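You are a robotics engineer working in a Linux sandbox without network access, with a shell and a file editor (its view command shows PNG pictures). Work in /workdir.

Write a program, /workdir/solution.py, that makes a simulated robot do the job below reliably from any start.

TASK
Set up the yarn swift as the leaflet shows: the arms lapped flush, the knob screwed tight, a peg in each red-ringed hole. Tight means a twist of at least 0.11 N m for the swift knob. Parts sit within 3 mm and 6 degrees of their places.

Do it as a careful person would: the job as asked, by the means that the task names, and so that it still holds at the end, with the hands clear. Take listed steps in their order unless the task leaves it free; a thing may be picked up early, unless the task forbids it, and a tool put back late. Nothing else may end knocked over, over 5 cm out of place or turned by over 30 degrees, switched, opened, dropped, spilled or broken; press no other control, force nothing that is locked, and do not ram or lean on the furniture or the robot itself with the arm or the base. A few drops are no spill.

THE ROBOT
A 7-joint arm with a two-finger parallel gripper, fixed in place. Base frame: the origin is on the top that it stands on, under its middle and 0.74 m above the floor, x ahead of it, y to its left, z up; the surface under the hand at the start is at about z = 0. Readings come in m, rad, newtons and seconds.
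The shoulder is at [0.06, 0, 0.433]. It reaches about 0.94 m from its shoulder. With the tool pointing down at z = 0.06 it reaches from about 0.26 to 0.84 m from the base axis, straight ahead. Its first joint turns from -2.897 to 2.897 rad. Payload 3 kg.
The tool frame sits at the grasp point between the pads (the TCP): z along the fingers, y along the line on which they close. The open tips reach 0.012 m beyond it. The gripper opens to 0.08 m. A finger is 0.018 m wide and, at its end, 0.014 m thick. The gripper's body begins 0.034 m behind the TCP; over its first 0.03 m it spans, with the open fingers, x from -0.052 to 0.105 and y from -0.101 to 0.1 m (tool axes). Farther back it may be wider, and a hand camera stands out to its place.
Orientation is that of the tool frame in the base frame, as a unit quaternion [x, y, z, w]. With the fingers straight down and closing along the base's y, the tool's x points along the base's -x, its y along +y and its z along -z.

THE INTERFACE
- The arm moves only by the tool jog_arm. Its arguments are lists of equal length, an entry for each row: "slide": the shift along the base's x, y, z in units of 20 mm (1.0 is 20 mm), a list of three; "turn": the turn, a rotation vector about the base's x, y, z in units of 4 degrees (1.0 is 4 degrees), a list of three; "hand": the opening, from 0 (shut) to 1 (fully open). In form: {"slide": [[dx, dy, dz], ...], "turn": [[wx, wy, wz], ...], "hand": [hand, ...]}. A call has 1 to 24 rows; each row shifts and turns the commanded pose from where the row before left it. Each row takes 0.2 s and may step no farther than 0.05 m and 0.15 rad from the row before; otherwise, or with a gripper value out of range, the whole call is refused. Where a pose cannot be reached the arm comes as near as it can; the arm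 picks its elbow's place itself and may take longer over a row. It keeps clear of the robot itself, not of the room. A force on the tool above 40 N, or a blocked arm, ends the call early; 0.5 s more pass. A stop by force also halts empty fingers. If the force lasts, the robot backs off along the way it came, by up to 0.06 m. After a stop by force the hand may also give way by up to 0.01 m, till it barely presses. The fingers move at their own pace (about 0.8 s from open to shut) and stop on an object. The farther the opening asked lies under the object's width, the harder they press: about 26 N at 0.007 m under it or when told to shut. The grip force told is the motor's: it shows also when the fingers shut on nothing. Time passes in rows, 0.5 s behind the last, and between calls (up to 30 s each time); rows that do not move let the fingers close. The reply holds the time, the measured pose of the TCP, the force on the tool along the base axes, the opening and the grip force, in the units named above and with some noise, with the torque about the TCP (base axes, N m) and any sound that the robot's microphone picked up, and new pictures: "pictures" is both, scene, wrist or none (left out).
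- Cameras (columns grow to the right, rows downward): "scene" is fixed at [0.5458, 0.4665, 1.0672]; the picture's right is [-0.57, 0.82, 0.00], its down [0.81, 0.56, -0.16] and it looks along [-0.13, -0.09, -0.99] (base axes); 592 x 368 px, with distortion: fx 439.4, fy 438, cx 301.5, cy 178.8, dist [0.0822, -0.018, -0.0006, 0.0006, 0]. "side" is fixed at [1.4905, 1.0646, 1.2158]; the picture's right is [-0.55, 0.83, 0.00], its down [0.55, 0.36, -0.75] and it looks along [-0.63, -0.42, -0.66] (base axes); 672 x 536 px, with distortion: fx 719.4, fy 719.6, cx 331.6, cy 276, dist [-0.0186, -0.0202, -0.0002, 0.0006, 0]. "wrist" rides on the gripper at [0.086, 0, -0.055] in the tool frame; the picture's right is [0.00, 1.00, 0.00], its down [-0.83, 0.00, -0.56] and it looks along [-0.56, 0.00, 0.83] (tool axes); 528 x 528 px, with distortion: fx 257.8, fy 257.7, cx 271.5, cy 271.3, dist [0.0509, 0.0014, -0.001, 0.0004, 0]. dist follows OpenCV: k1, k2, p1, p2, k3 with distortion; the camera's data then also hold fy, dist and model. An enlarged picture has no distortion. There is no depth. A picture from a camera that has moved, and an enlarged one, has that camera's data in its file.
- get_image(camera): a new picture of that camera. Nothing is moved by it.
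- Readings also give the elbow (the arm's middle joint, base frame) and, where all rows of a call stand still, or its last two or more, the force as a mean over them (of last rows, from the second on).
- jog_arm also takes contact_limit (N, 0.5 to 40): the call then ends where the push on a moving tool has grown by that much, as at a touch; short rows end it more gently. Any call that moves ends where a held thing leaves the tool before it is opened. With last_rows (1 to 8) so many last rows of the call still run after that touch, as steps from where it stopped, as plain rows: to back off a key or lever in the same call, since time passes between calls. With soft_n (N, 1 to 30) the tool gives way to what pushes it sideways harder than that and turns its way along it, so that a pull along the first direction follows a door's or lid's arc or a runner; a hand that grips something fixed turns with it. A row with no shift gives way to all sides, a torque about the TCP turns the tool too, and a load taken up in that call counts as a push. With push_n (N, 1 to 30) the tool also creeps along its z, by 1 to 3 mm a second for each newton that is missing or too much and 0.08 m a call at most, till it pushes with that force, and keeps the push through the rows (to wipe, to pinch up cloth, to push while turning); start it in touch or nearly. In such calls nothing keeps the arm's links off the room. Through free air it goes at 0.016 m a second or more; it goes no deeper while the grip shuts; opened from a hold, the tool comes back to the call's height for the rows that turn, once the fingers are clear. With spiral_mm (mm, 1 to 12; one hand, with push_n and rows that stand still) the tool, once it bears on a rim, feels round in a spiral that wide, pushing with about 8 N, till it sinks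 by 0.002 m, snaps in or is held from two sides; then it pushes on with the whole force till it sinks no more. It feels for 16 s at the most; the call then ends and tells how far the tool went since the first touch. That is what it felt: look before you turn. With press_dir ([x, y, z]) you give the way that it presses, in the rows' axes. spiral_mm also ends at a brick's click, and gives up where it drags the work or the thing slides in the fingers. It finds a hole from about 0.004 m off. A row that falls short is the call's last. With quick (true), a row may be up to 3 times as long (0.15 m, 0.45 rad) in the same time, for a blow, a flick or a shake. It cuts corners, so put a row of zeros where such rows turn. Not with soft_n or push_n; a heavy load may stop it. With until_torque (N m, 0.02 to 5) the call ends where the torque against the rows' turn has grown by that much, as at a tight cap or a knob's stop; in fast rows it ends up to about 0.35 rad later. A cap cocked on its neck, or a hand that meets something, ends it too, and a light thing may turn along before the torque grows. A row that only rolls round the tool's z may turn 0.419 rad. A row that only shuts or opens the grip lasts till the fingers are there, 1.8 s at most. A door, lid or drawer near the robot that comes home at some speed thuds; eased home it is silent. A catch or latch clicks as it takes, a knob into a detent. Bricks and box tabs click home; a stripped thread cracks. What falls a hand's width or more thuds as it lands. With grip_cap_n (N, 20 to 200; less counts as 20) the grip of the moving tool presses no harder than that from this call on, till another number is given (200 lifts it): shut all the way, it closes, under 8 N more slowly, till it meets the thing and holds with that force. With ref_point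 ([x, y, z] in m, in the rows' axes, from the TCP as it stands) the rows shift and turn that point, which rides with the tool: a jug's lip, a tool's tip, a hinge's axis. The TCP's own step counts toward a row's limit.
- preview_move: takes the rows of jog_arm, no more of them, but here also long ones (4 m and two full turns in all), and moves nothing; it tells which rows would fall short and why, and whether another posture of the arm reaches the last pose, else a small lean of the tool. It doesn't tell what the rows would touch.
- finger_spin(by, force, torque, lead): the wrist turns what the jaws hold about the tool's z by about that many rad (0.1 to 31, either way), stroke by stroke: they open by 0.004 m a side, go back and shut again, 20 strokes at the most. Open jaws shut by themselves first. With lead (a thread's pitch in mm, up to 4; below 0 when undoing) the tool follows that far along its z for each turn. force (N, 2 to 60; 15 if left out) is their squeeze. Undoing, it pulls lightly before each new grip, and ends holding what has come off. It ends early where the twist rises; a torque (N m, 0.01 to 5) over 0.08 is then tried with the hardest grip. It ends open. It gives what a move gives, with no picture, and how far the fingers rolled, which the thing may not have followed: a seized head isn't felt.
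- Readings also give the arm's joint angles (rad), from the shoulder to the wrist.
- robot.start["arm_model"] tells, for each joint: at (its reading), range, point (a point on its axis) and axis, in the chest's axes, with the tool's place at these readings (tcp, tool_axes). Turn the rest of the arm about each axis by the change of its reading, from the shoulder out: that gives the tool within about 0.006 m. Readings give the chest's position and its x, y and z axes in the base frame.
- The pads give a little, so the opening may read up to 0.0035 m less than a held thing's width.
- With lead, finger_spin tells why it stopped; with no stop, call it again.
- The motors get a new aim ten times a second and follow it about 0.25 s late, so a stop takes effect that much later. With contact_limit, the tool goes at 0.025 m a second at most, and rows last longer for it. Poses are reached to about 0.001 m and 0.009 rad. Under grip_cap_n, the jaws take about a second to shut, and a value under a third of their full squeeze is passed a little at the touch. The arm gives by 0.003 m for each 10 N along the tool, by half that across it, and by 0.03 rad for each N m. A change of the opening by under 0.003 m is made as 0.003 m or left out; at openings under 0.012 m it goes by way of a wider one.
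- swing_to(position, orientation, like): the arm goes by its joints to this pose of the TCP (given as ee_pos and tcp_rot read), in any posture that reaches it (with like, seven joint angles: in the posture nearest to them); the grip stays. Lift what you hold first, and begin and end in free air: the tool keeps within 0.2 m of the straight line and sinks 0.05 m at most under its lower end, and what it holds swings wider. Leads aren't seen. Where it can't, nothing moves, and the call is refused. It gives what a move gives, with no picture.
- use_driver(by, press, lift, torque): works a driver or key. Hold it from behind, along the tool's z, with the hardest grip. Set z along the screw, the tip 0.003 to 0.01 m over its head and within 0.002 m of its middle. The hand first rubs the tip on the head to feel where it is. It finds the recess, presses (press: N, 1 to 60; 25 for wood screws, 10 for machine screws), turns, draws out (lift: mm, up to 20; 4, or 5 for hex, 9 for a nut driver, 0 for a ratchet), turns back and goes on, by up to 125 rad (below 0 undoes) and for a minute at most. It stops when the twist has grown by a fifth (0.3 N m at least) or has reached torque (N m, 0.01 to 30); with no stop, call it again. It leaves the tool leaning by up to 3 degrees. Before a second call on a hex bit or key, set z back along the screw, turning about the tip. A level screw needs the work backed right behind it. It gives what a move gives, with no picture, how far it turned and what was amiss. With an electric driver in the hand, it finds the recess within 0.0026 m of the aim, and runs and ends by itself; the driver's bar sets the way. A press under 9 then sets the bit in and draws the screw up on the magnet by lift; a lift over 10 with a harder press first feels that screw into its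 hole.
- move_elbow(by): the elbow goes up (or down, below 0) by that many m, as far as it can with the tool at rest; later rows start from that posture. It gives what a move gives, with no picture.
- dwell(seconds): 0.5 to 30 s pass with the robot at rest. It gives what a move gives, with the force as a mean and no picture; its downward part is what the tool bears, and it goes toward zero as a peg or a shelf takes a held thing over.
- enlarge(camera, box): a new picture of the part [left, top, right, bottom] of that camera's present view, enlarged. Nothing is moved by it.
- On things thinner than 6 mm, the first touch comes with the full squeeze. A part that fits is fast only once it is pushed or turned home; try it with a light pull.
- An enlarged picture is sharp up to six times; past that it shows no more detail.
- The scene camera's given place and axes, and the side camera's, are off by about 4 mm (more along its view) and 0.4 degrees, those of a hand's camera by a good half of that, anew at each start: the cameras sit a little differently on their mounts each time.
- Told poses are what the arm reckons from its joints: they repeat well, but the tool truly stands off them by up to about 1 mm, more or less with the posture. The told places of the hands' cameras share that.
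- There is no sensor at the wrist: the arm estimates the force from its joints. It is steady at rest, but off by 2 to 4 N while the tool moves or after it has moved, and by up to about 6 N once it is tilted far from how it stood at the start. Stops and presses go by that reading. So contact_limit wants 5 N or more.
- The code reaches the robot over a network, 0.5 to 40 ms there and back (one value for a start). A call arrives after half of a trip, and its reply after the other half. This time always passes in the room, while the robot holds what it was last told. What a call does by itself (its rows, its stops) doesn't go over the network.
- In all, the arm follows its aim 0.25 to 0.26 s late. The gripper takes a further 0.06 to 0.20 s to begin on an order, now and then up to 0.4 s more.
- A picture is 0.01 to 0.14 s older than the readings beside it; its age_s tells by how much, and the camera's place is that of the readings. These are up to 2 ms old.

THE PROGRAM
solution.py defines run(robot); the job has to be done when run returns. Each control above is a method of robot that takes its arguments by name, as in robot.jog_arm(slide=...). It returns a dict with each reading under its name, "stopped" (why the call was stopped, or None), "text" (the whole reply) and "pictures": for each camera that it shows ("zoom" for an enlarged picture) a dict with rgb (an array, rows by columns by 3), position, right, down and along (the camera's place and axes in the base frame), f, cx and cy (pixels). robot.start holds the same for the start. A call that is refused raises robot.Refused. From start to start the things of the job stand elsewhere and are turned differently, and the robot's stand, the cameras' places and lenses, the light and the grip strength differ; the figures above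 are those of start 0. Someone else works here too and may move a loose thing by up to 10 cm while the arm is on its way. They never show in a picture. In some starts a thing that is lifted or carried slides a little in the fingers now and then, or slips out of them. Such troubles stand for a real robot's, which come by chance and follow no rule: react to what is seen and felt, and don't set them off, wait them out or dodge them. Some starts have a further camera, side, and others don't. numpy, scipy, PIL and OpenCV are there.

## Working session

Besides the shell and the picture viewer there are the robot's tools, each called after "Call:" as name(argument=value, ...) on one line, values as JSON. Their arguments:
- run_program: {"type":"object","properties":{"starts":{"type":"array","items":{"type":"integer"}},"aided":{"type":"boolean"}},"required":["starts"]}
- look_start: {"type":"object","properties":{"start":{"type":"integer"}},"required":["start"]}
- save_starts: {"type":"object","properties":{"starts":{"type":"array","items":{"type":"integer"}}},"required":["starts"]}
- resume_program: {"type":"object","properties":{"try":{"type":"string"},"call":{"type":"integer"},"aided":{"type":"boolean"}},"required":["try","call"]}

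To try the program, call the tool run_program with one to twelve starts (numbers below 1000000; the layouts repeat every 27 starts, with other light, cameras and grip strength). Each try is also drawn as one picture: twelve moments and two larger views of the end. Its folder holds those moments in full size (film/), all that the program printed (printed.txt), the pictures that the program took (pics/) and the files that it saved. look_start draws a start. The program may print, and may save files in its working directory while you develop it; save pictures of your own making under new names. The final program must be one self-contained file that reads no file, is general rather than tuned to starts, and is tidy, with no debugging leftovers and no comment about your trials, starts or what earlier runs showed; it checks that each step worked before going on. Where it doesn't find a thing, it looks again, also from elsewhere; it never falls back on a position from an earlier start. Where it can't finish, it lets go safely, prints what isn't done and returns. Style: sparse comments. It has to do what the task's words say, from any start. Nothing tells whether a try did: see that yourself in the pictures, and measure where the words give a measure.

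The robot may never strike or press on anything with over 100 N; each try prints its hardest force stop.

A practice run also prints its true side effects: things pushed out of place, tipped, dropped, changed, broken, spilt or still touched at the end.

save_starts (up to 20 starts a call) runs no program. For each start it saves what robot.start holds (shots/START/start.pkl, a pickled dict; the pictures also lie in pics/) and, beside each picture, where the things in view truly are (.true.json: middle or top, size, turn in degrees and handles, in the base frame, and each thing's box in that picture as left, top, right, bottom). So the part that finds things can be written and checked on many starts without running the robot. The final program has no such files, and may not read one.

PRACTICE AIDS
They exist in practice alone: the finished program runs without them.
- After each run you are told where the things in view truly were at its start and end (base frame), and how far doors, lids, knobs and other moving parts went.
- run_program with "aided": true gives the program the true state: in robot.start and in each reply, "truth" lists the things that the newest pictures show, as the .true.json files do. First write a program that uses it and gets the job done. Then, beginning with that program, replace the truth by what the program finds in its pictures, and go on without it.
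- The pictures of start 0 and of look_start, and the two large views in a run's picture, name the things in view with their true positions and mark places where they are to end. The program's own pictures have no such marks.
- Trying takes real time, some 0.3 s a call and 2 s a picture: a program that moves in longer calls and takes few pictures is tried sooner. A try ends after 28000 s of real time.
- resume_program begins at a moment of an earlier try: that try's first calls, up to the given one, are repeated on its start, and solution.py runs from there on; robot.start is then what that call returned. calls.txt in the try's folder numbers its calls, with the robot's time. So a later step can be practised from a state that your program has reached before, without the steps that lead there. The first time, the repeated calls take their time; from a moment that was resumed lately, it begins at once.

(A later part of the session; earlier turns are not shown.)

```bash
cd /workdir/dev; cat src/c_view.py src/d_body.py
```

```text
# ---------------------------------------------------------------- pictures

def chroma(rgb):
    log = np.log(cv2.GaussianBlur(rgb.astype(np.float32), (0, 0), 0.8) + 6)
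    return np.dstack([log[..., 0] - log[..., 1], log[..., 1] - log[..., 2], log.mean(2)])


def table_tone(tones):
    """The commonest cool, bright colour among these samples."""
    tones = tones[tones[:, 2] > 3.9]
    bins = np.arange(-0.6, 0.6, 0.02)
    count = cv2.GaussianBlur(np.histogram2d(tones[:, 0], tones[:, 1], bins)[0], (0, 0), 1.5)
    middles = bins[:-1] + 0.01
    peak = np.unravel_index(np.argmax(count * np.exp(-8 * np.add.outer(middles, middles))), count.shape)
    return np.median(tones[length(tones[:, :2] - middles[list(peak)]) < 0.06], axis=0)


def sample(image, pixels):
    pixels = np.clip(pixels, -9, 9999).astype(np.float32)
    return cv2.remap(image, pixels[..., 0], pixels[..., 1], cv2.INTER_LINEAR)


class View:
    """An undistorted picture with its camera; `seen` is zero where something hides the view."""

    def __init__(self, picture, camera, tone):
        self.camera, self.tone = camera, tone
        self.f = np.array([picture['f'], picture.get('fy', picture['f'])])
        self.c = np.array([picture['cx'], picture['cy']])
        self.rgb = picture['rgb'].astype(np.float32)
        self.seen = np.ones(self.rgb.shape[:2], np.float32)
        if picture.get('dist') is not None:
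            lens = np.array([[self.f[0], 0, self.c[0]], [0, self.f[1], self.c[1]], [0, 0, 1]])
            self.rgb, self.seen = (cv2.undistort(image, lens, np.array(picture['dist']))
                                   for image in (self.rgb, self.seen))
        self.whole = cv2.erode(np.float32(self.seen > 0.99), np.ones((5, 5)), borderValue=0)
        self.seen = self.whole.copy()
        self.colours = {}

    def project(self, points, shift=Frame()):
        local = (self.camera @ shift).inverse()(points)
        return local[..., :2] / np.maximum(local[..., 2:], 1e-3) * self.f + self.c

    def depth(self, points):
        return (points - self.camera.p) @ self.camera.R[:, 2]

    def zoom(self, points):
        """Pixels to the metre at these points."""
        return self.f[0] / max(np.median(self.depth(points)), 0.05)

    def hull(self, points):
        """The corners of the outline of a convex body, in order."""
        points = points[self.depth(points) > 0.012]
        if len(points) < 3:
            return points[:0]
        return points[cv2.convexHull(np.float32(self.project(points)), returnPoints=False)[:, 0]]

    def cover(self, points):
        mask = np.zeros(self.seen.shape, np.float32)
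        corners = self.hull(points)
        if len(corners):
            cv2.fillConvexPoly(mask, np.int32(np.round(self.project(corners))), 1.0)
        return mask

    def hide(self, points, rim=4):
        self.seen = self.seen * (1 - cv2.dilate(self.cover(points), np.ones((2 * rim + 1,) * 2)))

    def colour(self, name):
        """How far each pixel belongs to a material, from 0 to 1."""
        if not self.colours:
            red, yellow, bright = cv2.split(np.float32(chroma(self.rgb) - self.tone))
            strength, hue = np.hypot(red, yellow), np.degrees(np.arctan2(yellow, red))
            warm = ramp(strength, 0.12, 0.24) * ramp(hue, 18, 30) * ramp(hue, 95, 80)
            brass = ramp(yellow, 0.25, 0.4) * ramp(hue, 55, 62) * ramp(hue, 110, 100)
            self.colours = {
                'table': ramp(strength, 0.16, 0.08) * ramp(bright, -1.3, -1.0),
                'bare': ramp(red, 0.06, 0.03) * ramp(strength, 0.16, 0.1) * ramp(bright, -0.8, -0.5),
                'paper': ramp(red, 0.03, 0.06) * ramp(strength, 0.26, 0.18) * ramp(bright, -0.55, -0.3),
                'wood': warm,
                'dark wood': warm * ramp(red, 0.26, 0.34) * ramp(hue, 58, 52),
                'brass': brass,
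                'red': ramp(red - abs(yellow) * 1.5, 0.05, 0.25),
                'reddish': ramp(red - yellow, 0.04, 0.16) * ramp(strength, 0.15, 0.3),
                'blue': ramp(-red - yellow, 0.12, 0.28),
            }
        return self.colours[name]

    def outline(self, shape, frame):
        """Visible points on the outline of a shape: (colour, points in its axes, outward normals)."""
        bodies = [frame(points) for _, points in shape.solids]
        covers = [self.cover(body) for body in bodies] if len(bodies) > 1 else []
        for k, (colour, points) in enumerate(shape.solids + shape.marks):
            corners = self.hull(frame(points))
            if len(corners) < 3:
                continue
            corners = np.vstack([corners, corners[:1]])
            sides = np.diff(self.project(corners), axis=0)
            run = np.r_[0, np.cumsum(length(sides))]
            spots = np.arange(0.5, run[-1], max(np.clip(run[-1] / 60, 2, 6), run[-1] / 3000))
            side = np.searchsorted(run, spots) - 1
            near = 1 / self.depth(corners)
            share = (spots - run[side]) / (run[side + 1] - run[side])
            share = share * near[side + 1] / (share * near[side + 1] + (1 - share) * near[side])
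            points = corners[side] + share[:, None] * (corners[side + 1] - corners[side])
            normals = sides[side, ::-1] * [1, -1] / length(sides[side])[:, None]
            pixels = self.project(points)[None]
            keep = sample(self.seen, pixels)[0] > 0.99
            if k < len(covers):
                others = np.max(covers[:k] + covers[k + 1:], axis=0)
                keep &= sample(others, pixels + 2.5 * normals)[0] < 0.5
            if keep.any():
                yield colour, frame.inverse()(points[keep]), normals[keep]

    def edges(self, points, normals, colour, reach, shift=Frame()):
        """Along each normal, the edge where the colour ends (any edge, without a colour)."""
        pixels, zoom = self.project(points, shift), self.zoom(points)
        reach, deep = np.clip(reach * zoom, 2, 90), int(max(4, 0.0024 * zoom))
        count = int(2 * reach) + 1
        steps = np.arange(-count - deep - 4, count + deep + 5) / 2
        line = pixels[:, None] + steps[:, None] * normals[:, None]
        across = 1.2 * normals[:, None, ::-1] * [1, -1]
        profile = sum(sample(self.rgb, line + k * across) for k in (-1, 0, 1)) / 3
        jump = length(np.roll(profile, 2, 1) - np.roll(profile, -2, 1))[:, 2:-2]
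        steps, line = steps[2:-2], line[:, 2:-2]
        before, after = np.roll(jump, 1, 1), np.roll(jump, -1, 1)
        floor = np.maximum(3 + 2 * np.percentile(jump, 25), 0.25 * maximum_filter1d(jump, 2 * deep + 1))
        score = (jump >= before) * (jump > after) * (jump > floor) * jump / (jump + 20)
        score *= (sample(self.seen, line) > 0.99) * (abs(steps) <= count / 2) * np.exp(-0.5 * (steps / reach) ** 2)
        if colour:
            share = cv2.blur(sample(self.colour(colour), line), (5, 1))
            inside = np.roll(maximum_filter1d(share, deep - 1), deep // 2 + 3, 1)
            outside = np.roll(share, -6, 1)
            score *= (inside > 0.3) * (inside - 0.85 * np.minimum(inside, outside))
        best = np.arange(len(pixels)), np.argmax(score, axis=1)
        bend = np.minimum(before[best] - 2 * jump[best] + after[best], -1e-6)
        offset = steps[best[1]] + 0.25 * np.clip((before[best] - after[best]) / bend, -2, 2)
        return pixels + offset[:, None] * normals, score[best] > 0

    def match(self, shape, frame):
        """The share of a shape's outline that lies on edges, as a mean over its visible pieces."""
        shares = []
        for colour, points, normals in self.outline(shape, frame):
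            points = frame(points)
            found, good = self.edges(points, normals, colour, 0.001)
            if len(points) >= 8:
                shares.append(np.mean(good & (length(found - self.project(points)) < max(1, 0.0004 * self.zoom(points)))))
        return np.mean(shares) if shares else 0.0


def fit(views, shape, guess, slack, reach, axes=np.eye(3), camera_slack=np.zeros(6)):
    """Lay a shape's outline on the edges in the views.

    slack is how far it may shift and turn along the axes. Returns its frame, the share of the
    outline that lies on edges, and the shift of the camera that explains the views best.
    """
    scale = np.r_[slack, camera_slack]
    free = np.flatnonzero(scale)

    def placed(state):
        d = state * scale
        return (Frame(guess.p + axes @ d[:3], turn(axes @ d[3:6]) @ guess.R),
                Frame(d[6:9], turn(d[9:])))

    def misses(state):
        frame, shift = placed(state)
        return np.concatenate([((view.project(frame(points), shift) - found) * normals).sum(1) / blur
                               for view, points, normals, found, blur in marks])

    state = np.zeros(12)
    for span in np.geomspace(reach, 0.0005, 7):
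        frame, shift = placed(state)
        marks, shown = [], 0
        for view in views:
            for colour, points, normals in view.outline(shape, frame):
                found, good = view.edges(frame(points), normals, colour, span, shift)
                blur = np.hypot(0.35, 1e-4 * view.zoom(frame(points)))
                marks.append((view, points[good], normals[good], found[good], blur))
                shown += len(points)
        if sum(len(mark[1]) for mark in marks) < 12:
            return guess, 0.0, Frame()
        for _ in range(3):
            miss = misses(state)
            slope = np.column_stack([(misses(state + step) - miss) / 1e-3 for step in np.eye(12)[free] * 1e-3])
            weight = min(1, 40 * len(views) / len(miss)) / (1 + (miss / max(1.5, 1.5 * np.median(abs(miss)))) ** 2) ** 2
            state[free] -= np.linalg.solve(slope.T * weight @ slope + np.eye(len(free)),
                                           slope.T @ (weight * miss) + state[free])
    frame, shift = placed(state)
    return frame, np.sum(abs(misses(state)) < 2.5) / shown, shift


def ground_plan(view, image, middle, count, cell, z=0.0):
    """The image as seen from straight above, on the level z."""
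    axis = np.arange(-count, count + 1) * cell
    points = np.stack(np.meshgrid(axis + middle[0], axis + middle[1], [z], indexing='ij'), -1)[:, :, 0]
    return sample(image * view.seen, view.project(points))


def search(view, pattern, middle, half, cell=0.004):
    """The best places for a pattern within a square, as (score, frame), the best first."""
    rim = int(max(length(points[:, :2]).max() for _, _, points in pattern.terms) / cell) + 2
    count = int(half / cell)
    size, layers = 2 * count + 1, {}
    best, best_yaw = np.full((size, size), -9.0), np.zeros((size, size))
    for yaw in pattern.yaws:
        terms = []
        for colour, weight, points in pattern.terms:
            total = np.zeros((size, size), np.float32)
            for x, y, z in upright((0, 0, 0), yaw)(points):
                key = colour, round(z, 4)
                if key not in layers:
                    layers[key] = ground_plan(view, 2 * view.colour(colour) - 1, middle, count + rim, cell, z)
                i, j = rim + round(x / cell), rim + round(y / cell)
                total += layers[key][i:i + size, j:j + size]
            terms.append(total * (weight / len(points)) + 1 - abs(weight))
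        score = 0.7 * np.min(terms, axis=0) + 0.3 * np.mean(terms, axis=0)
        best_yaw[score > best] = yaw
        best = np.maximum(best, score)
    ranking = best + 0.1 * cv2.blur(best, (3, 3))
    places = []
    for _ in range(4):
        i, j = np.unravel_index(np.argmax(ranking), ranking.shape)
        places.append((best[i, j], upright(middle * FLAT + np.array([i - count, j - count, 0]) * cell, best_yaw[i, j])))
        cv2.circle(ranking, (int(j), int(i)), int(max(0.04 / cell, rim / 4)), -9.0, -1)
    return places


# ---------------------------------------------------------------- the robot's body
# A pose is [x, y, z, yaw, tilt]: the hand camera looks along yaw; a positive tilt raises it.

def spin(axes, angles):
    return turn(axes * np.asarray(angles)[..., None])


def tool_axes(poses):
    poses = np.asarray(poses)
    return spin(UP, poses[..., 3]) @ np.diag([-1.0, 1.0, -1.0]) @ spin(np.array([0.0, 1.0, 0.0]), poses[..., 4])


def tool_frame(pose):
    return Frame(pose[:3], tool_axes(pose))


def azimuth(poses):
    return bearing(poses[..., :3] - SHOULDER)


def poses_of(points, yaws, tilts):
    """Poses with each yaw counted the way that the wrist can turn."""
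    poses = np.zeros(np.shape(yaws) + (5,))
    poses[..., :3], poses[..., 4] = points, tilts
    poses[..., 3] = azimuth(poses) + np.pi / 4 + wrap(yaws - azimuth(poses) - np.pi / 4)
    return poses


def raised(poses, height):
    return poses + np.r_[UP * height, 0, 0]


def within_reach(poses):
    """The poses, moved in or out so far that the elbow is neither folded nor stretched."""
    poses = np.array(poses)
    along, outward = tool_axes(poses)[..., 2], spin(UP, azimuth(poses))[..., 0]
    flange = poses[..., :3] - 0.207 * along - SHOULDER
    aside = flange - along * (flange * along).sum(-1, keepdims=True)
    wrist = flange - 0.088 * aside / length(aside)[..., None]
    radius = length(wrist * FLAT)
    least, most = (np.sqrt(np.maximum(span ** 2 - wrist[..., 2] ** 2, 0.14 ** 2)) for span in (0.245, 0.712))
    poses[..., :3] += outward * (np.clip(radius, least, most) - radius)[..., None]
    return poses


def glide(start, goal):
    """Poses along a straight way, or round the base where that would pass too near it."""
    swing = azimuth(goal) - azimuth(start)
    count = 2 + int(max(length(goal[:3] - start[:3]) / 0.02, abs(goal[3] - start[3]) / 0.12, abs(swing) / 0.05))
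    share = np.linspace(0, 1, count)
    poses = np.linspace(start, goal, count)
    if abs(swing) > 1.8:
        radii = np.linspace(*(length((pose[:3] - SHOULDER) * FLAT) for pose in (start, goal)), count)
        poses[:, :2] = (SHOULDER + radii[:, None] * spin(UP, azimuth(start) + share * swing)[..., 0])[:, :2]
    poses[:, 3] += azimuth(poses) - azimuth(start) - share * swing
    poses[1:-1] = within_reach(poses)[1:-1]
    return poses


def finger_boxes(opening):
    """Corner pairs of the fingers' boxes, in the tool's axes."""
    gap = opening / 2
    return [np.sort(np.array(box) * [1, side, 1], axis=0) for side in (1, -1)
            for box in (((-0.009, gap, -0.008), (0.009, gap + 0.014, 0.012)),
                        ((-0.011, gap + 0.005, -0.02), (0.011, gap + 0.021, -0.008)),
                        ((-0.011, gap + 0.008, -0.034), (0.011, gap + 0.027, -0.02)))]


HAND_BOXES = [np.array(box) for box in (((-0.032, -0.102, -0.1), (0.032, 0.102, -0.034)),
                                        ((-0.052, -0.04, -0.1), (0.0, 0.04, -0.034)),
                                        ((0.03, -0.025, -0.1), (0.107, 0.025, -0.034)),
                                        ((-0.055, -0.085, -0.165), (0.085, 0.085, -0.1)))]
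PALM = block((-0.02, 0.016), (-0.1, 0.1), (-0.045, -0.034))
STAND = np.vstack([block((-0.19, 0.15), (-0.13, 0.21), (0.07, 0.1), 0.03),
                   block((-0.16, -0.1), (0.13, 0.19), (0.1, 0.7), 0.06)])
BASE = lathe((0.09, 0.13), (0.085, 0.16), (0.075, 0.19), (0.065, 0.22), at=SHOULDER[0])[::3]
BALL = Rotation.random(80, 0).apply(UP)


class Chain:
    """The arm's kinematics, for many postures at once."""

    def __init__(self, start):
        model, chest = start['arm_model'], Frame(start['chest position'], np.transpose(start['chest axes']))
        self.at, self.range = np.array(model['at']), np.array(model['range'])
        self.points, self.axes = chest(model['point']), np.array(model['axis']) @ chest.R.T
        self.axes /= length(self.axes)[:, None]
        self.tool = chest @ Frame(model['tcp'], np.transpose(model['tool_axes']))

    def forward(self, q):
        R, p = np.tile(np.eye(3), (len(q), 1, 1)), np.zeros((len(q), 3))
        points, axes = [], []
        for k in range(7):
            points.append(R @ self.points[k] + p)
            axes.append(R @ self.axes[k])
            R = R @ spin(self.axes[k], q[:, k] - self.at[k])
            p = points[-1] - R @ self.points[k]
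        return np.stack(points, 1), np.stack(axes, 1), R @ self.tool.p + p, R @ self.tool.R

    def solve(self, poses):
        """Elbow-up joint angles for the poses, and how far they stay from the joints' ends."""
        around = azimuth(poses)
        q = np.tile([0.0, 0.5, 0.0, 1.9, 0.0, 0.7, 0.0], (len(poses), 1))
        q[:, 0], q[:, 6] = around, around - poses[:, 3]
        wanted, used = tool_axes(poses), [0, 1, 3, 4, 5, 6]
        for _ in range(9):
            points, axes, p, R = self.forward(q)
            error = np.hstack([poses[:, :3] - p, 0.3 * Rotation.from_matrix(wanted @ R.transpose(0, 2, 1)).as_rotvec()])
            slope = np.concatenate([np.cross(axes, p[:, None] - points), 0.3 * axes], 2)[:, used]
            step = np.linalg.solve(slope @ slope.transpose(0, 2, 1) + 1e-4 * np.eye(6), slope @ error[..., None])[..., 0]
            q[:, used] += step / np.maximum(1, abs(step).max(1, keepdims=True) / 0.6)
        spare = np.minimum(q - self.range[:, 0], self.range[:, 1] - q).min(1)
        return q, np.where(length(error) < 0.001, np.minimum(spare, q[:, 3] - 0.55), -1)

    def limbs(self, q):
        """The links as (from, to, radius), from the wrist to the base."""
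        points, axes, p, R = self.forward(q)
        shoulder, elbow, wrist = points[:, 1], points[:, 3], points[:, 4]
        forearm = wrist - 0.384 * axes[:, 4]
        bulge = wrist + 0.075 * axes[:, 5]
        return [(p - 0.17 * R[..., 2], p - 0.25 * R[..., 2], 0.055), (p - 0.207 * R[..., 2], wrist, 0.06),
                (bulge, (forearm + wrist) / 2, 0.06), (forearm, wrist, 0.06),
                (elbow - 0.05 * axes[:, 3], elbow + 0.05 * axes[:, 3], 0.075),
                (shoulder, points[:, 2], 0.08), (shoulder - 0.3 * UP, shoulder, 0.125)]
```

```bash
cd /workdir/dev; cat src/e_hand.py src/f_bench.py
```

```text
def camera_of(picture):
    axes = np.transpose([picture['right'], picture['down'], picture['along']])
    return Frame(picture['position'], Rotation.from_matrix(axes).as_matrix())


class Hand:
    """Moves the arm and the gripper, and takes the pictures."""

    def __init__(self, robot):
        self.robot, self.state, self.chain = robot, robot.start, Chain(robot.start)
        self.asked, self.width = min(self.opening, 0.08), 0.0
        self.lens = robot.start['pictures']['wrist']
        self.tool = Frame(robot.start['ee_pos'], self.chain.tool.R)
        self.mount = self.tool.inverse() @ camera_of(self.lens)
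        self.wrist_shift, self.scene_shift, self.tone = Frame(), np.zeros(3), None

    @property
    def opening(self):
        return self.state['opening']

    @property
    def pose(self):
        axes = Rotation.from_quat(self.state['tcp_rot']).as_matrix()
        point = np.array(self.state['ee_pos'])
        rough = azimuth(point) - self.state['joint angles'][6]
        return np.r_[point, rough + wrap(bearing(axes[:, 1]) - np.pi / 2 - rough), np.arcsin(axes[2, 0])]

    def jog(self, poses, **options):
        """One row to each pose. Returns whether a touch ended the call."""
        points = np.vstack([self.state['ee_pos'], poses[:, :3]])
        axes = Rotation.concatenate([Rotation.from_quat(self.state['tcp_rot']), Rotation.from_matrix(tool_axes(poses))])
        self.state = self.robot.jog_arm(slide=(np.diff(points, axis=0) / 0.02).tolist(),
                                        turn=((axes[1:] * axes[:-1].inv()).as_rotvec(degrees=True) / 4).tolist(),
                                        hand=[self.asked / 0.08] * len(poses), **options)
        stopped = self.state['stopped']
        if self.width and self.opening < self.width - 0.004:
            self.width = 0.0
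            raise Dropped('the part slipped out of the fingers')
        if stopped and 'contact_limit' not in options:
            raise Trouble(f'the arm was stopped: {stopped}')
        return bool(stopped)

    def follow(self, *legs, step=0.03, **options):
        """Go along the legs, each a list of poses. Returns whether a touch ended the move."""
        rows = [self.pose]
        for leg in legs:
            leg = np.vstack([rows[-1], leg])
            moves = np.diff(leg, axis=0)
            clock = np.r_[0, np.cumsum(np.maximum(length(moves[:, :3]) / step, length(moves[:, 3:]) / 0.12))]
            ticks = np.linspace(0, clock[-1], int(clock[-1]) + 2)[1:]
            rows += [*np.column_stack([np.interp(ticks, clock, column) for column in leg.T]), leg[-1]]
        rows = np.array(rows[1:] + rows[-1:])
        for first in range(0, len(rows), 24):
            if first and length(self.pose[:3] - rows[first - 1, :3]) > 0.015:
                raise Trouble('the arm could not follow its way')
            if self.jog(rows[first:first + 24], **options):
                return True
        return False

    def move(self, goal, step=0.03, within=0.002):
        for _ in range(3):
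            self.follow([goal], step=step)
            if length((self.pose - goal) * [1, 1, 1, 0.1, 0.1]) < within:
                return
        if length(self.pose[:3] - goal[:3]) > 0.003:
            raise Trouble('a pose is out of reach')

    def feel(self, goal, force):
        """Creep toward the goal. Returns whether something stopped the hand before it."""
        return self.follow([goal], step=0.004, contact_limit=force)

    def grip(self, opening):
        self.asked, self.width = opening, 0.0
        for _ in range(2):
            self.jog(np.tile(self.pose, (3, 1)))

    def wrist_view(self, picture):
        self.tool = Frame(self.state['ee_pos'], camera_of(picture).R @ self.mount.R.T)
        if self.tone is None:
            self.tone = table_tone(chroma(picture['rgb']).reshape(-1, 3))
        view = View(picture, self.tool @ self.mount @ self.wrist_shift, self.tone)
        for body in [PALM] + [block(*box.T) for box in finger_boxes(self.opening)]:
            view.hide(self.tool(body))
        return view

    def look(self):
        return self.wrist_view(self.robot.get_image(camera='wrist')['pictures']['wrist'])

    def zoom(self, point, radius):
        """An enlarged wrist picture of what lies within the radius of a point."""
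        local = (tool_frame(self.pose) @ self.mount @ self.wrist_shift).inverse()(point)
        size, depth = len(self.lens['rgb']), max(local[2], 0.02)
        half = int(np.clip(self.lens['f'] * radius / depth, 44, size / 2 - 1))
        middle = local[:2] / depth * self.lens['f'] + [self.lens['cx'], self.lens['cy']]
        x, y = np.clip(middle, half, size - half - 1).astype(int).tolist()
        reply = self.robot.enlarge(camera='wrist', box=[x - half, y - half, x + half, y + half])
        return self.wrist_view(reply['pictures']['zoom'])

    def hide_robot(self, view, joints):
        joints = np.array([joints])
        for start, end, radius in self.chain.limbs(joints):
            view.hide(np.vstack([start + BALL * (radius + 0.015), end + BALL * (radius + 0.015)]))
        tool = Frame(*(part[0] for part in self.chain.forward(joints)[2:]))
        for box in HAND_BOXES + finger_boxes(0.08):
            view.hide(tool(block(*box.T)))
        view.hide(STAND[STAND[:, 2] <= 0.1])

    def overview(self):
        picture = self.robot.get_image(camera='scene')['pictures']['scene']
        view = View(picture, Frame(self.scene_shift) @ camera_of(picture),
                    table_tone(chroma(picture['rgb']).reshape(-1, 3)))
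        self.hide_robot(view, self.state['joint angles'])
        return view


# ---------------------------------------------------------------- planning

BLOCKED, HOVER, SPARE_OPENING = 1000.0, 0.085, 0.019
TILTS = (0.0, 0.15, -0.15, 0.3, -0.3, 0.45, -0.45, 0.6)


def crowding(gap):
    return 10 * np.exp(-gap / 0.007) + BLOCKED * (gap < 0.001)


def grasps(kind, frame, tilts=TILTS):
    yaws, tilts = np.meshgrid(bearing(frame.R[:, 0]) + np.arange(kind.turns) * 2 * np.pi / kind.turns, tilts)
    yaws, tilts = yaws.ravel(), tilts.ravel()
    middle = frame.p + UP * kind.middle + kind.offset * spin(UP, yaws)[..., 0]
    height = np.maximum(frame.p[2] + kind.height, 0.012 * np.cos(tilts) + 0.009 * abs(np.sin(tilts)) + 0.0015)
    along = tool_axes(poses_of(middle, yaws, tilts))[..., 2]
    return poses_of(middle + along * ((height - middle[:, 2]) / along[:, 2])[:, None], yaws, tilts)


def placings(kind, held, seat):
    """The poses that set the held part upright on its seat."""
    yaws = bearing(seat.R[:, 0]) + np.arange(kind.turns) * 2 * np.pi / kind.turns
    tilt = np.arctan2(held.R[0, 2], -held.R[2, 2])
    return poses_of(seat.p - tool_axes(poses_of(seat.p, yaws, tilt)) @ held.p, yaws, tilt)


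class Bench:
    """Where things are on the table, and how much room they leave the robot."""

    def __init__(self, chain):
        self.chain, self.at, self.fixtures = chain, {}, [(STAND, 0.005), (BASE, 0.0)]

    def obstacles(self, skip):
        return self.fixtures + [(frame(KINDS[name].bulk), 0.0) for name, frame in self.at.items() if name not in skip]

    def gap(self, points, skip=()):
        return np.min([cKDTree(cloud).query(points)[0] - margin for cloud, margin in self.obstacles(skip)], axis=0)

    def cost(self, poses, opening, skip=(), load=None):
        """For each pose, how near it comes to obstacles, the table and the joints' ends."""
        joints, spare = self.chain.solve(poses)
        total = 4 * np.exp(-np.maximum(spare, 0) / 0.06) + BLOCKED * (spare < 0.02)
        axes, limbs = tool_axes(poses), self.chain.limbs(joints)[:5]
        corners = np.vstack([block(*box.T) for box in HAND_BOXES])
        total += BLOCKED * (poses[:, 2] + (axes[:, 2] @ corners.T).min(1) < 0.002)
        boxes = HAND_BOXES + finger_boxes(opening)
        if load is not None:
            boxes.append(np.array([load.min(0), load.max(0)]))
        for cloud, margin in self.obstacles(skip):
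            gap = np.ones(len(poses))
            near = np.flatnonzero((cKDTree(cloud).query(poses[:, :3])[0] < 0.26) & (total < BLOCKED))
            local = np.float32((cloud - poses[near, None, :3]) @ axes[near])
            for box in np.float32(boxes):
                gap[near] = np.minimum(gap[near], length(local - np.clip(local, *box)).min(1))
            tall = cloud[cloud[:, 2] > 0.095]
            for start, end, radius in limbs if len(tall) and cloud is not BASE else ():
                span, offset = (end - start)[:, None], tall - start[:, None]
                share = np.clip((offset * span).sum(2) / (span ** 2).sum(2), 0, 1)
                gap = np.minimum(gap, length(offset - share[..., None] * span).min(1) - radius)
            total += crowding(np.maximum(gap - margin, -0.01))
        return total

    def approach_cost(self, poses, opening, skip=(), load=None, lift=0.03):
        """The cost of coming down to each pose from above."""
        stages = (poses, raised(poses, lift), within_reach(raised(poses, HOVER)))
        return self.cost(np.vstack(stages), opening, skip, load).reshape(3, -1).mean(0) * 3 + 12 * abs(poses[:, 4])

    def grasp_costs(self, name, tilts=TILTS):
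        kind = KINDS[name]
        return self.approach_cost(grasps(kind, self.at[name], tilts), kind.width + SPARE_OPENING, [name])

    def route(self, start, goal, opening, skip=(), load=None):
        """The legs of the way to the goal: up, across and down, no higher than needed."""
        routes = []
        for height in np.unique(np.maximum((0.0, 0.13, 0.17, 0.21, 0.26, 0.32, 0.4), max(start[2], goal[2]))):
            first, second = (within_reach(raised(pose, height - pose[2])) for pose in (start, goal))
            legs = [glide(start, first), glide(first, second), glide(second, goal)]
            costs = [self.cost(leg, opening, skip, load) for leg in legs]
            if costs[1].max() < BLOCKED:
                routes.append((sum(cost.sum() for cost in costs) + 40 * height, legs))
        if not routes:
            raise Trouble('there is no free way for the arm')
        return min(routes, key=lambda route: route[0])[1]
```

```bash
cd /workdir/dev; cat src/g_scout.py
```

```text
# ---------------------------------------------------------------- finding things

MIDDLE, HIGH = np.array([0.4, 0.0, 0.0]), 0.42
PARKS = poses_of(SHOULDER * FLAT + UP * HIGH + 0.4 * spin(UP, np.linspace(-1.5, 1.5, 7))[..., 0],
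                 np.linspace(-1.5, 1.5, 7), 0.0)
ON_TABLE = np.array([0.02, 0.02, 0, 0, 0, 0])


class Scout:
    """Moves about the table and keeps track of the parts."""

    def __init__(self, robot):
        self.hand = Hand(robot)
        self.bench = Bench(self.hand.chain)
        self.at = self.bench.at
        self.holding, self.held, self.built = None, None, ['foot']
        self.spots = None

    @property
    def load(self):
        return self.held(KINDS[self.holding].bulk) if self.holding else None

    def travel(self, goal, skip=()):
        opening = max(self.hand.opening, self.hand.asked)
        self.hand.follow(*self.bench.route(self.hand.pose, goal, opening, skip, self.load))
        if length((self.hand.pose - goal)[:4]) > 0.004:
            self.hand.move(goal)

    def hide_others(self, view, skip, level=0.0):
        """Hide what may stand in front of something that lies at this level."""
        bodies = [frame(KINDS[name].bulk) for name, frame in self.at.items() if name not in skip]
        if self.holding:
            bodies.append(self.hand.tool(self.load))
        for body in bodies:
            if body[:, 2].max() > level + 0.003:
                view.hide(body if body[:, 2].min() > level - 0.003 else body[body[:, 2] > level + 0.003],
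                          int(np.clip(0.002 * view.zoom(body), 2, 30)))
        return view

    def spot(self, view, name, middle=MIDDLE, half=0.9):
        """Search a view for a part, and note its place."""
        self.hide_others(view, [name])
        score, frame = search(view, KINDS[name].pattern, middle, half)[0]
        if score < (0.6 if name in ARMS else 0.72):
            return False
        self.at[name] = frame
        if name == 'rack':
            self.fill_rack(PEGS)
        return True

    def fill_rack(self, pegs):
        for name, x in zip(PEGS, RACK_SLOTS):
            if name in pegs:
                self.at[name] = self.at['rack'] @ Frame((x, 0, RACK_SEAT))

    def clear_overview(self):
        """The scene camera's view, with what the robot hides filled in from other postures."""
        view = self.hand.overview()
        joints, masks = self.hand.chain.solve(PARKS)[0], []
        for posture in joints:
            blank = copy(view)
            blank.seen = view.whole
            self.hand.hide_robot(blank, posture)
            masks.append(blank.seen)
        for _ in range(2):
            gains = np.array([np.mean(mask * (1 - view.seen)) for mask in masks])
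            if gains.max() < 0.004:
                break
            detour = abs(azimuth(PARKS) - azimuth(self.hand.pose))
            self.travel(PARKS[np.argmax(gains - 0.001 * detour)])
            other = self.hand.overview()
            fresh = other.seen > view.seen
            view.rgb[fresh], view.seen[fresh] = other.rgb[fresh], 1
        return view

    def survey(self):
        self.hand.follow([within_reach(raised(self.hand.pose, max(HIGH - self.hand.pose[2], 0)))])
        view = self.clear_overview()
        for least in (0.18, 0.35):
            score, frame = search(view, LEAFLET_PATTERN, MIDDLE, 0.95, 0.01)[0]
            if score > least:
                frame = fit([view], LEAFLET, frame, [0.02, 0.02, 0, 0, 0, 0.1], 0.025)[0]
                self.bench.fixtures.append((frame(LEAFLET_BULK), 0.012))
                view.hide(frame(LEAFLET.solids[0][1]))
        names = ('foot', 'rack', *ARMS, 'ring', 'knob')
        missing = [name for name in names if not self.spot(view, name)]
        for name in missing:
            self.find(name)
        self.at.update(zip(ARMS, sorted((self.at[arm] for arm in ARMS), key=lambda arm: length(arm.p - self.at['foot'].p))))
        self.note_clutter(view)
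        corners = np.vstack([frame(KINDS[name].bulk) for name, frame in self.at.items()])
        spots = grid(np.arange(-0.3, 0.9, 0.03), np.arange(-0.9, 0.9, 0.03), [0])
        self.spots = spots[Delaunay(corners[:, :2]).find_simplex(spots[:, :2]) >= 0]

    def note_clutter(self, view):
        """Anything else of wood or brass on the table counts as an obstacle."""
        count, cell = 95, 0.01
        table = ground_plan(view, view.colour('table'), MIDDLE, count, cell) > 0.5
        _, labels, sizes, _ = cv2.connectedComponentsWithStats(cv2.erode(np.uint8(table), np.ones((3, 3))))
        top = np.zeros(table.shape, np.uint8)
        cv2.fillConvexPoly(top, cv2.convexHull(cv2.findNonZero(np.uint8(labels == 1 + np.argmax(sizes[1:, 4])))), 1)
        things = (ground_plan(view, view.colour('dark wood'), MIDDLE, count, cell, 0.02) > 0.5) & (top > 0)
        points = MIDDLE + np.c_[(np.argwhere(things) - count) * cell, np.zeros(things.sum())]
        points = points[self.bench.gap(points) > 0.03] if len(points) else points
        if len(points):
            self.bench.fixtures.append((np.vstack([points[::2] + UP * z for z in (0.02, 0.06, 0.095)]), 0.008))

    def vantage(self, point, height):
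        yaws = np.arange(12) * np.pi / 6
        poses = within_reach(poses_of(point * FLAT + UP * height, yaws, 0.0))
        costs = self.bench.cost(poses, 0.08) + 0.3 * abs(poses[:, 3] - self.hand.pose[3])
        return poses[np.argmin(costs)] if costs.min() < BLOCKED else raised(poses[0], HIGH - height)

    def find(self, name):
        """Look for a part that is not where it was thought to be, from more and more places."""
        last = self.at.pop(name, None)
        if last:
            self.travel(self.vantage(last.p, 0.3))
            if self.spot(self.hand.look(), name, last.p, 0.2):
                return
        if self.spot(self.clear_overview(), name):
            return
        for radius, angle in [(0.45, a) for a in np.linspace(-1.5, 1.5, 6)] + [(0.7, a) for a in np.linspace(1.4, -1.4, 7)]:
            point = SHOULDER * FLAT + radius * heading(angle)
            self.travel(self.vantage(point, HIGH))
            if self.spot(self.hand.look(), name, point, 0.4):
                return
        raise Trouble(f'the {name} is nowhere to be seen')

    def calibrate(self):
        """Find how the cameras sit on their mounts, from several looks at the foot."""
        for _ in range(3):
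            foot = self.at['foot']
            yaws = azimuth(foot.p) + np.linspace(-1.7, 3.2, 13)
            low = within_reach(poses_of(foot.p + UP * 0.115, yaws, 0.0))
            costs = self.bench.cost(low, 0.08, ['foot'])
            first = np.argmin(costs[:-8] + costs[4:-4] + costs[8:])
            order = [first, first + 4, first + 8][::1 if self.hand.pose[3] < low[first + 4, 3] else -1]
            views = []
            for k, lift in zip(np.repeat(order, 2), (0.13, 0, 0, 0.13, 0.13, 0)):
                self.travel(within_reach(raised(low[k], lift)))
                views.append(self.hide_others(self.hand.look(), ['foot']))
            frame, quality, shift = fit(views, FOOT, foot, ON_TABLE, 0.025, camera_slack=[0.003] * 3 + [0.005] * 3)
            if quality > 0.6:
                self.hand.wrist_shift = shift
                if length(frame.p - foot.p) < 0.025:
                    self.shift_scene(frame.p - foot.p)
                self.at['foot'] = frame
                return
            self.find('foot')
        raise Trouble('the foot cannot be measured')

    def shift_scene(self, offset):
        self.hand.scene_shift = self.hand.scene_shift + offset
        self.at.update({name: Frame(offset) @ frame for name, frame in self.at.items()})
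        self.bench.fixtures[2:] = [(cloud + offset, margin) for cloud, margin in self.bench.fixtures[2:]]

    def locate(self, name):
        """Measure a loose part from just above it. Returns whether it is there."""
        if name in ARMS:
            return self.locate_arm(name)
        if name in PEGS:
            return self.locate_rack(name)
        guess = self.at[name]
        view = self.hide_others(self.hand.zoom(guess.p + UP * 0.01, 0.1 if name == 'foot' else 0.045), [name])
        frame, quality, _ = fit([view], KINDS[name].shape, guess, ON_TABLE, 0.015)
        if quality > 0.55:
            self.at[name] = frame
        return quality > 0.55

    def locate_arm(self, name):
        """Measure an arm; if its notch shows it to be the other one, swap the two."""
        wide = self.hide_others(self.hand.look(), [name])
        guess = fit([wide], KINDS[name].shape, self.at[name], [0.01, 0.02, 0, 0, 0, 0.1], 0.015, self.at[name].R)[0]
        close = self.hide_others(self.hand.zoom(guess.p + UP * 0.014, 0.03), [name])
        fits = []
        for other, along in product(ARMS, (-0.007, 0, 0.007)):
            frame = fit([wide, close], KINDS[other].shape, guess @ Frame((along, 0, 0)),
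                        [0.01, 0.002, 0, 0, 0, 0.02], 0.004, guess.R)[0]
            fits.append((close.match(HUBS[other], frame), other, frame))
        quality, seen, frame = max(fits, key=lambda entry: entry[0])
        if quality < 0.6:
            return False
        if seen != name:
            if seen in self.built:
                raise Trouble(f'the {name} lies the wrong way up')
            self.at[name] = self.at[seen]
        self.at[seen] = frame
        return True

    def locate_rack(self, name):
        racked = [peg for peg in PEGS if peg in self.at and peg not in self.built]
        shape = Shape([(colour, points + [x, 0, RACK_SEAT]) for peg, x in zip(PEGS, RACK_SLOTS) if peg in racked
                       for colour, points in SEATED_PEG.solids])
        view = self.hide_others(self.hand.zoom(self.at[name].p + UP * 0.06, 0.075), ['rack', *racked], 0.03)
        rack, quality, _ = fit([view], shape, self.at['rack'], [0.01, 0.01, 0, 0, 0, 0.05], 0.01)
        if quality < 0.5:
            return False
        self.at['rack'] = rack
        self.fill_rack(racked)
        return True

    def measure_held(self):
        """How the part lies in the fingers now; it can slide and pivot between the pads."""
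        kind = KINDS[self.holding]
        part = tool_frame(self.hand.pose) @ self.held
        views = [self.hand.zoom(part(UP * z), 0.03) for z in ((0.025, 0.083) if self.holding in PEGS else [kind.middle])]
        if self.holding in ARMS:
            views.append(self.hand.look())
        tool, best = self.hand.tool, (0, None)
        for x, z in ((0, 0), (0, 0.005), (0.005, 0), (-0.005, 0), (0, 0.011)):
            guess = tool @ Frame((x, 0, z)) @ self.held
            frame, quality, _ = fit(views, kind.shape, guess, [0.003, 0.0007, 0.002, 0.004, 0.04, 0.006], 0.004, tool.R)
            if quality > best[0]:
                best = quality, tool.inverse() @ frame
            if quality > 0.75:
                break
        if best[0] > 0.4:
            self.held = best[1]
        return best[0] > 0.4

    def measure_foot(self):
        view = self.hide_others(self.hand.look(), ['foot'])
        frame, quality, _ = fit([view], FOOT, self.at['foot'], ON_TABLE, 0.012)
        if quality > 0.5:
            self.move_swift(frame.p)
        return quality > 0.5

    def move_swift(self, point):
        offset = Frame(point - self.at['foot'].p)
        self.at.update({name: offset @ self.at[name] for name in self.built})

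    def measure_cross(self, name, focus=None):
        """Measure how a mounted arm has turned and dipped on the spindle."""
        riders = [part for part in self.built if part in ARMS + PEGS]
        old = self.at[name]
        views = [self.hand.look()]
        if focus is not None:
            views.append(self.hand.zoom(old(focus), 0.04))
        for view in views:
            self.hide_others(view, [name], CROSS_TOP - 0.005)
        frame, quality, _ = fit(views, KINDS[name].shape, old, [0.0007, 0.0007, 0.0007, 0.03, 0.05, 0.1], 0.012, old.R)
        if quality > 0.5:
            change = frame @ old.inverse()
            self.at.update({part: change @ self.at[part] for part in riders})
        return quality > 0.5
```

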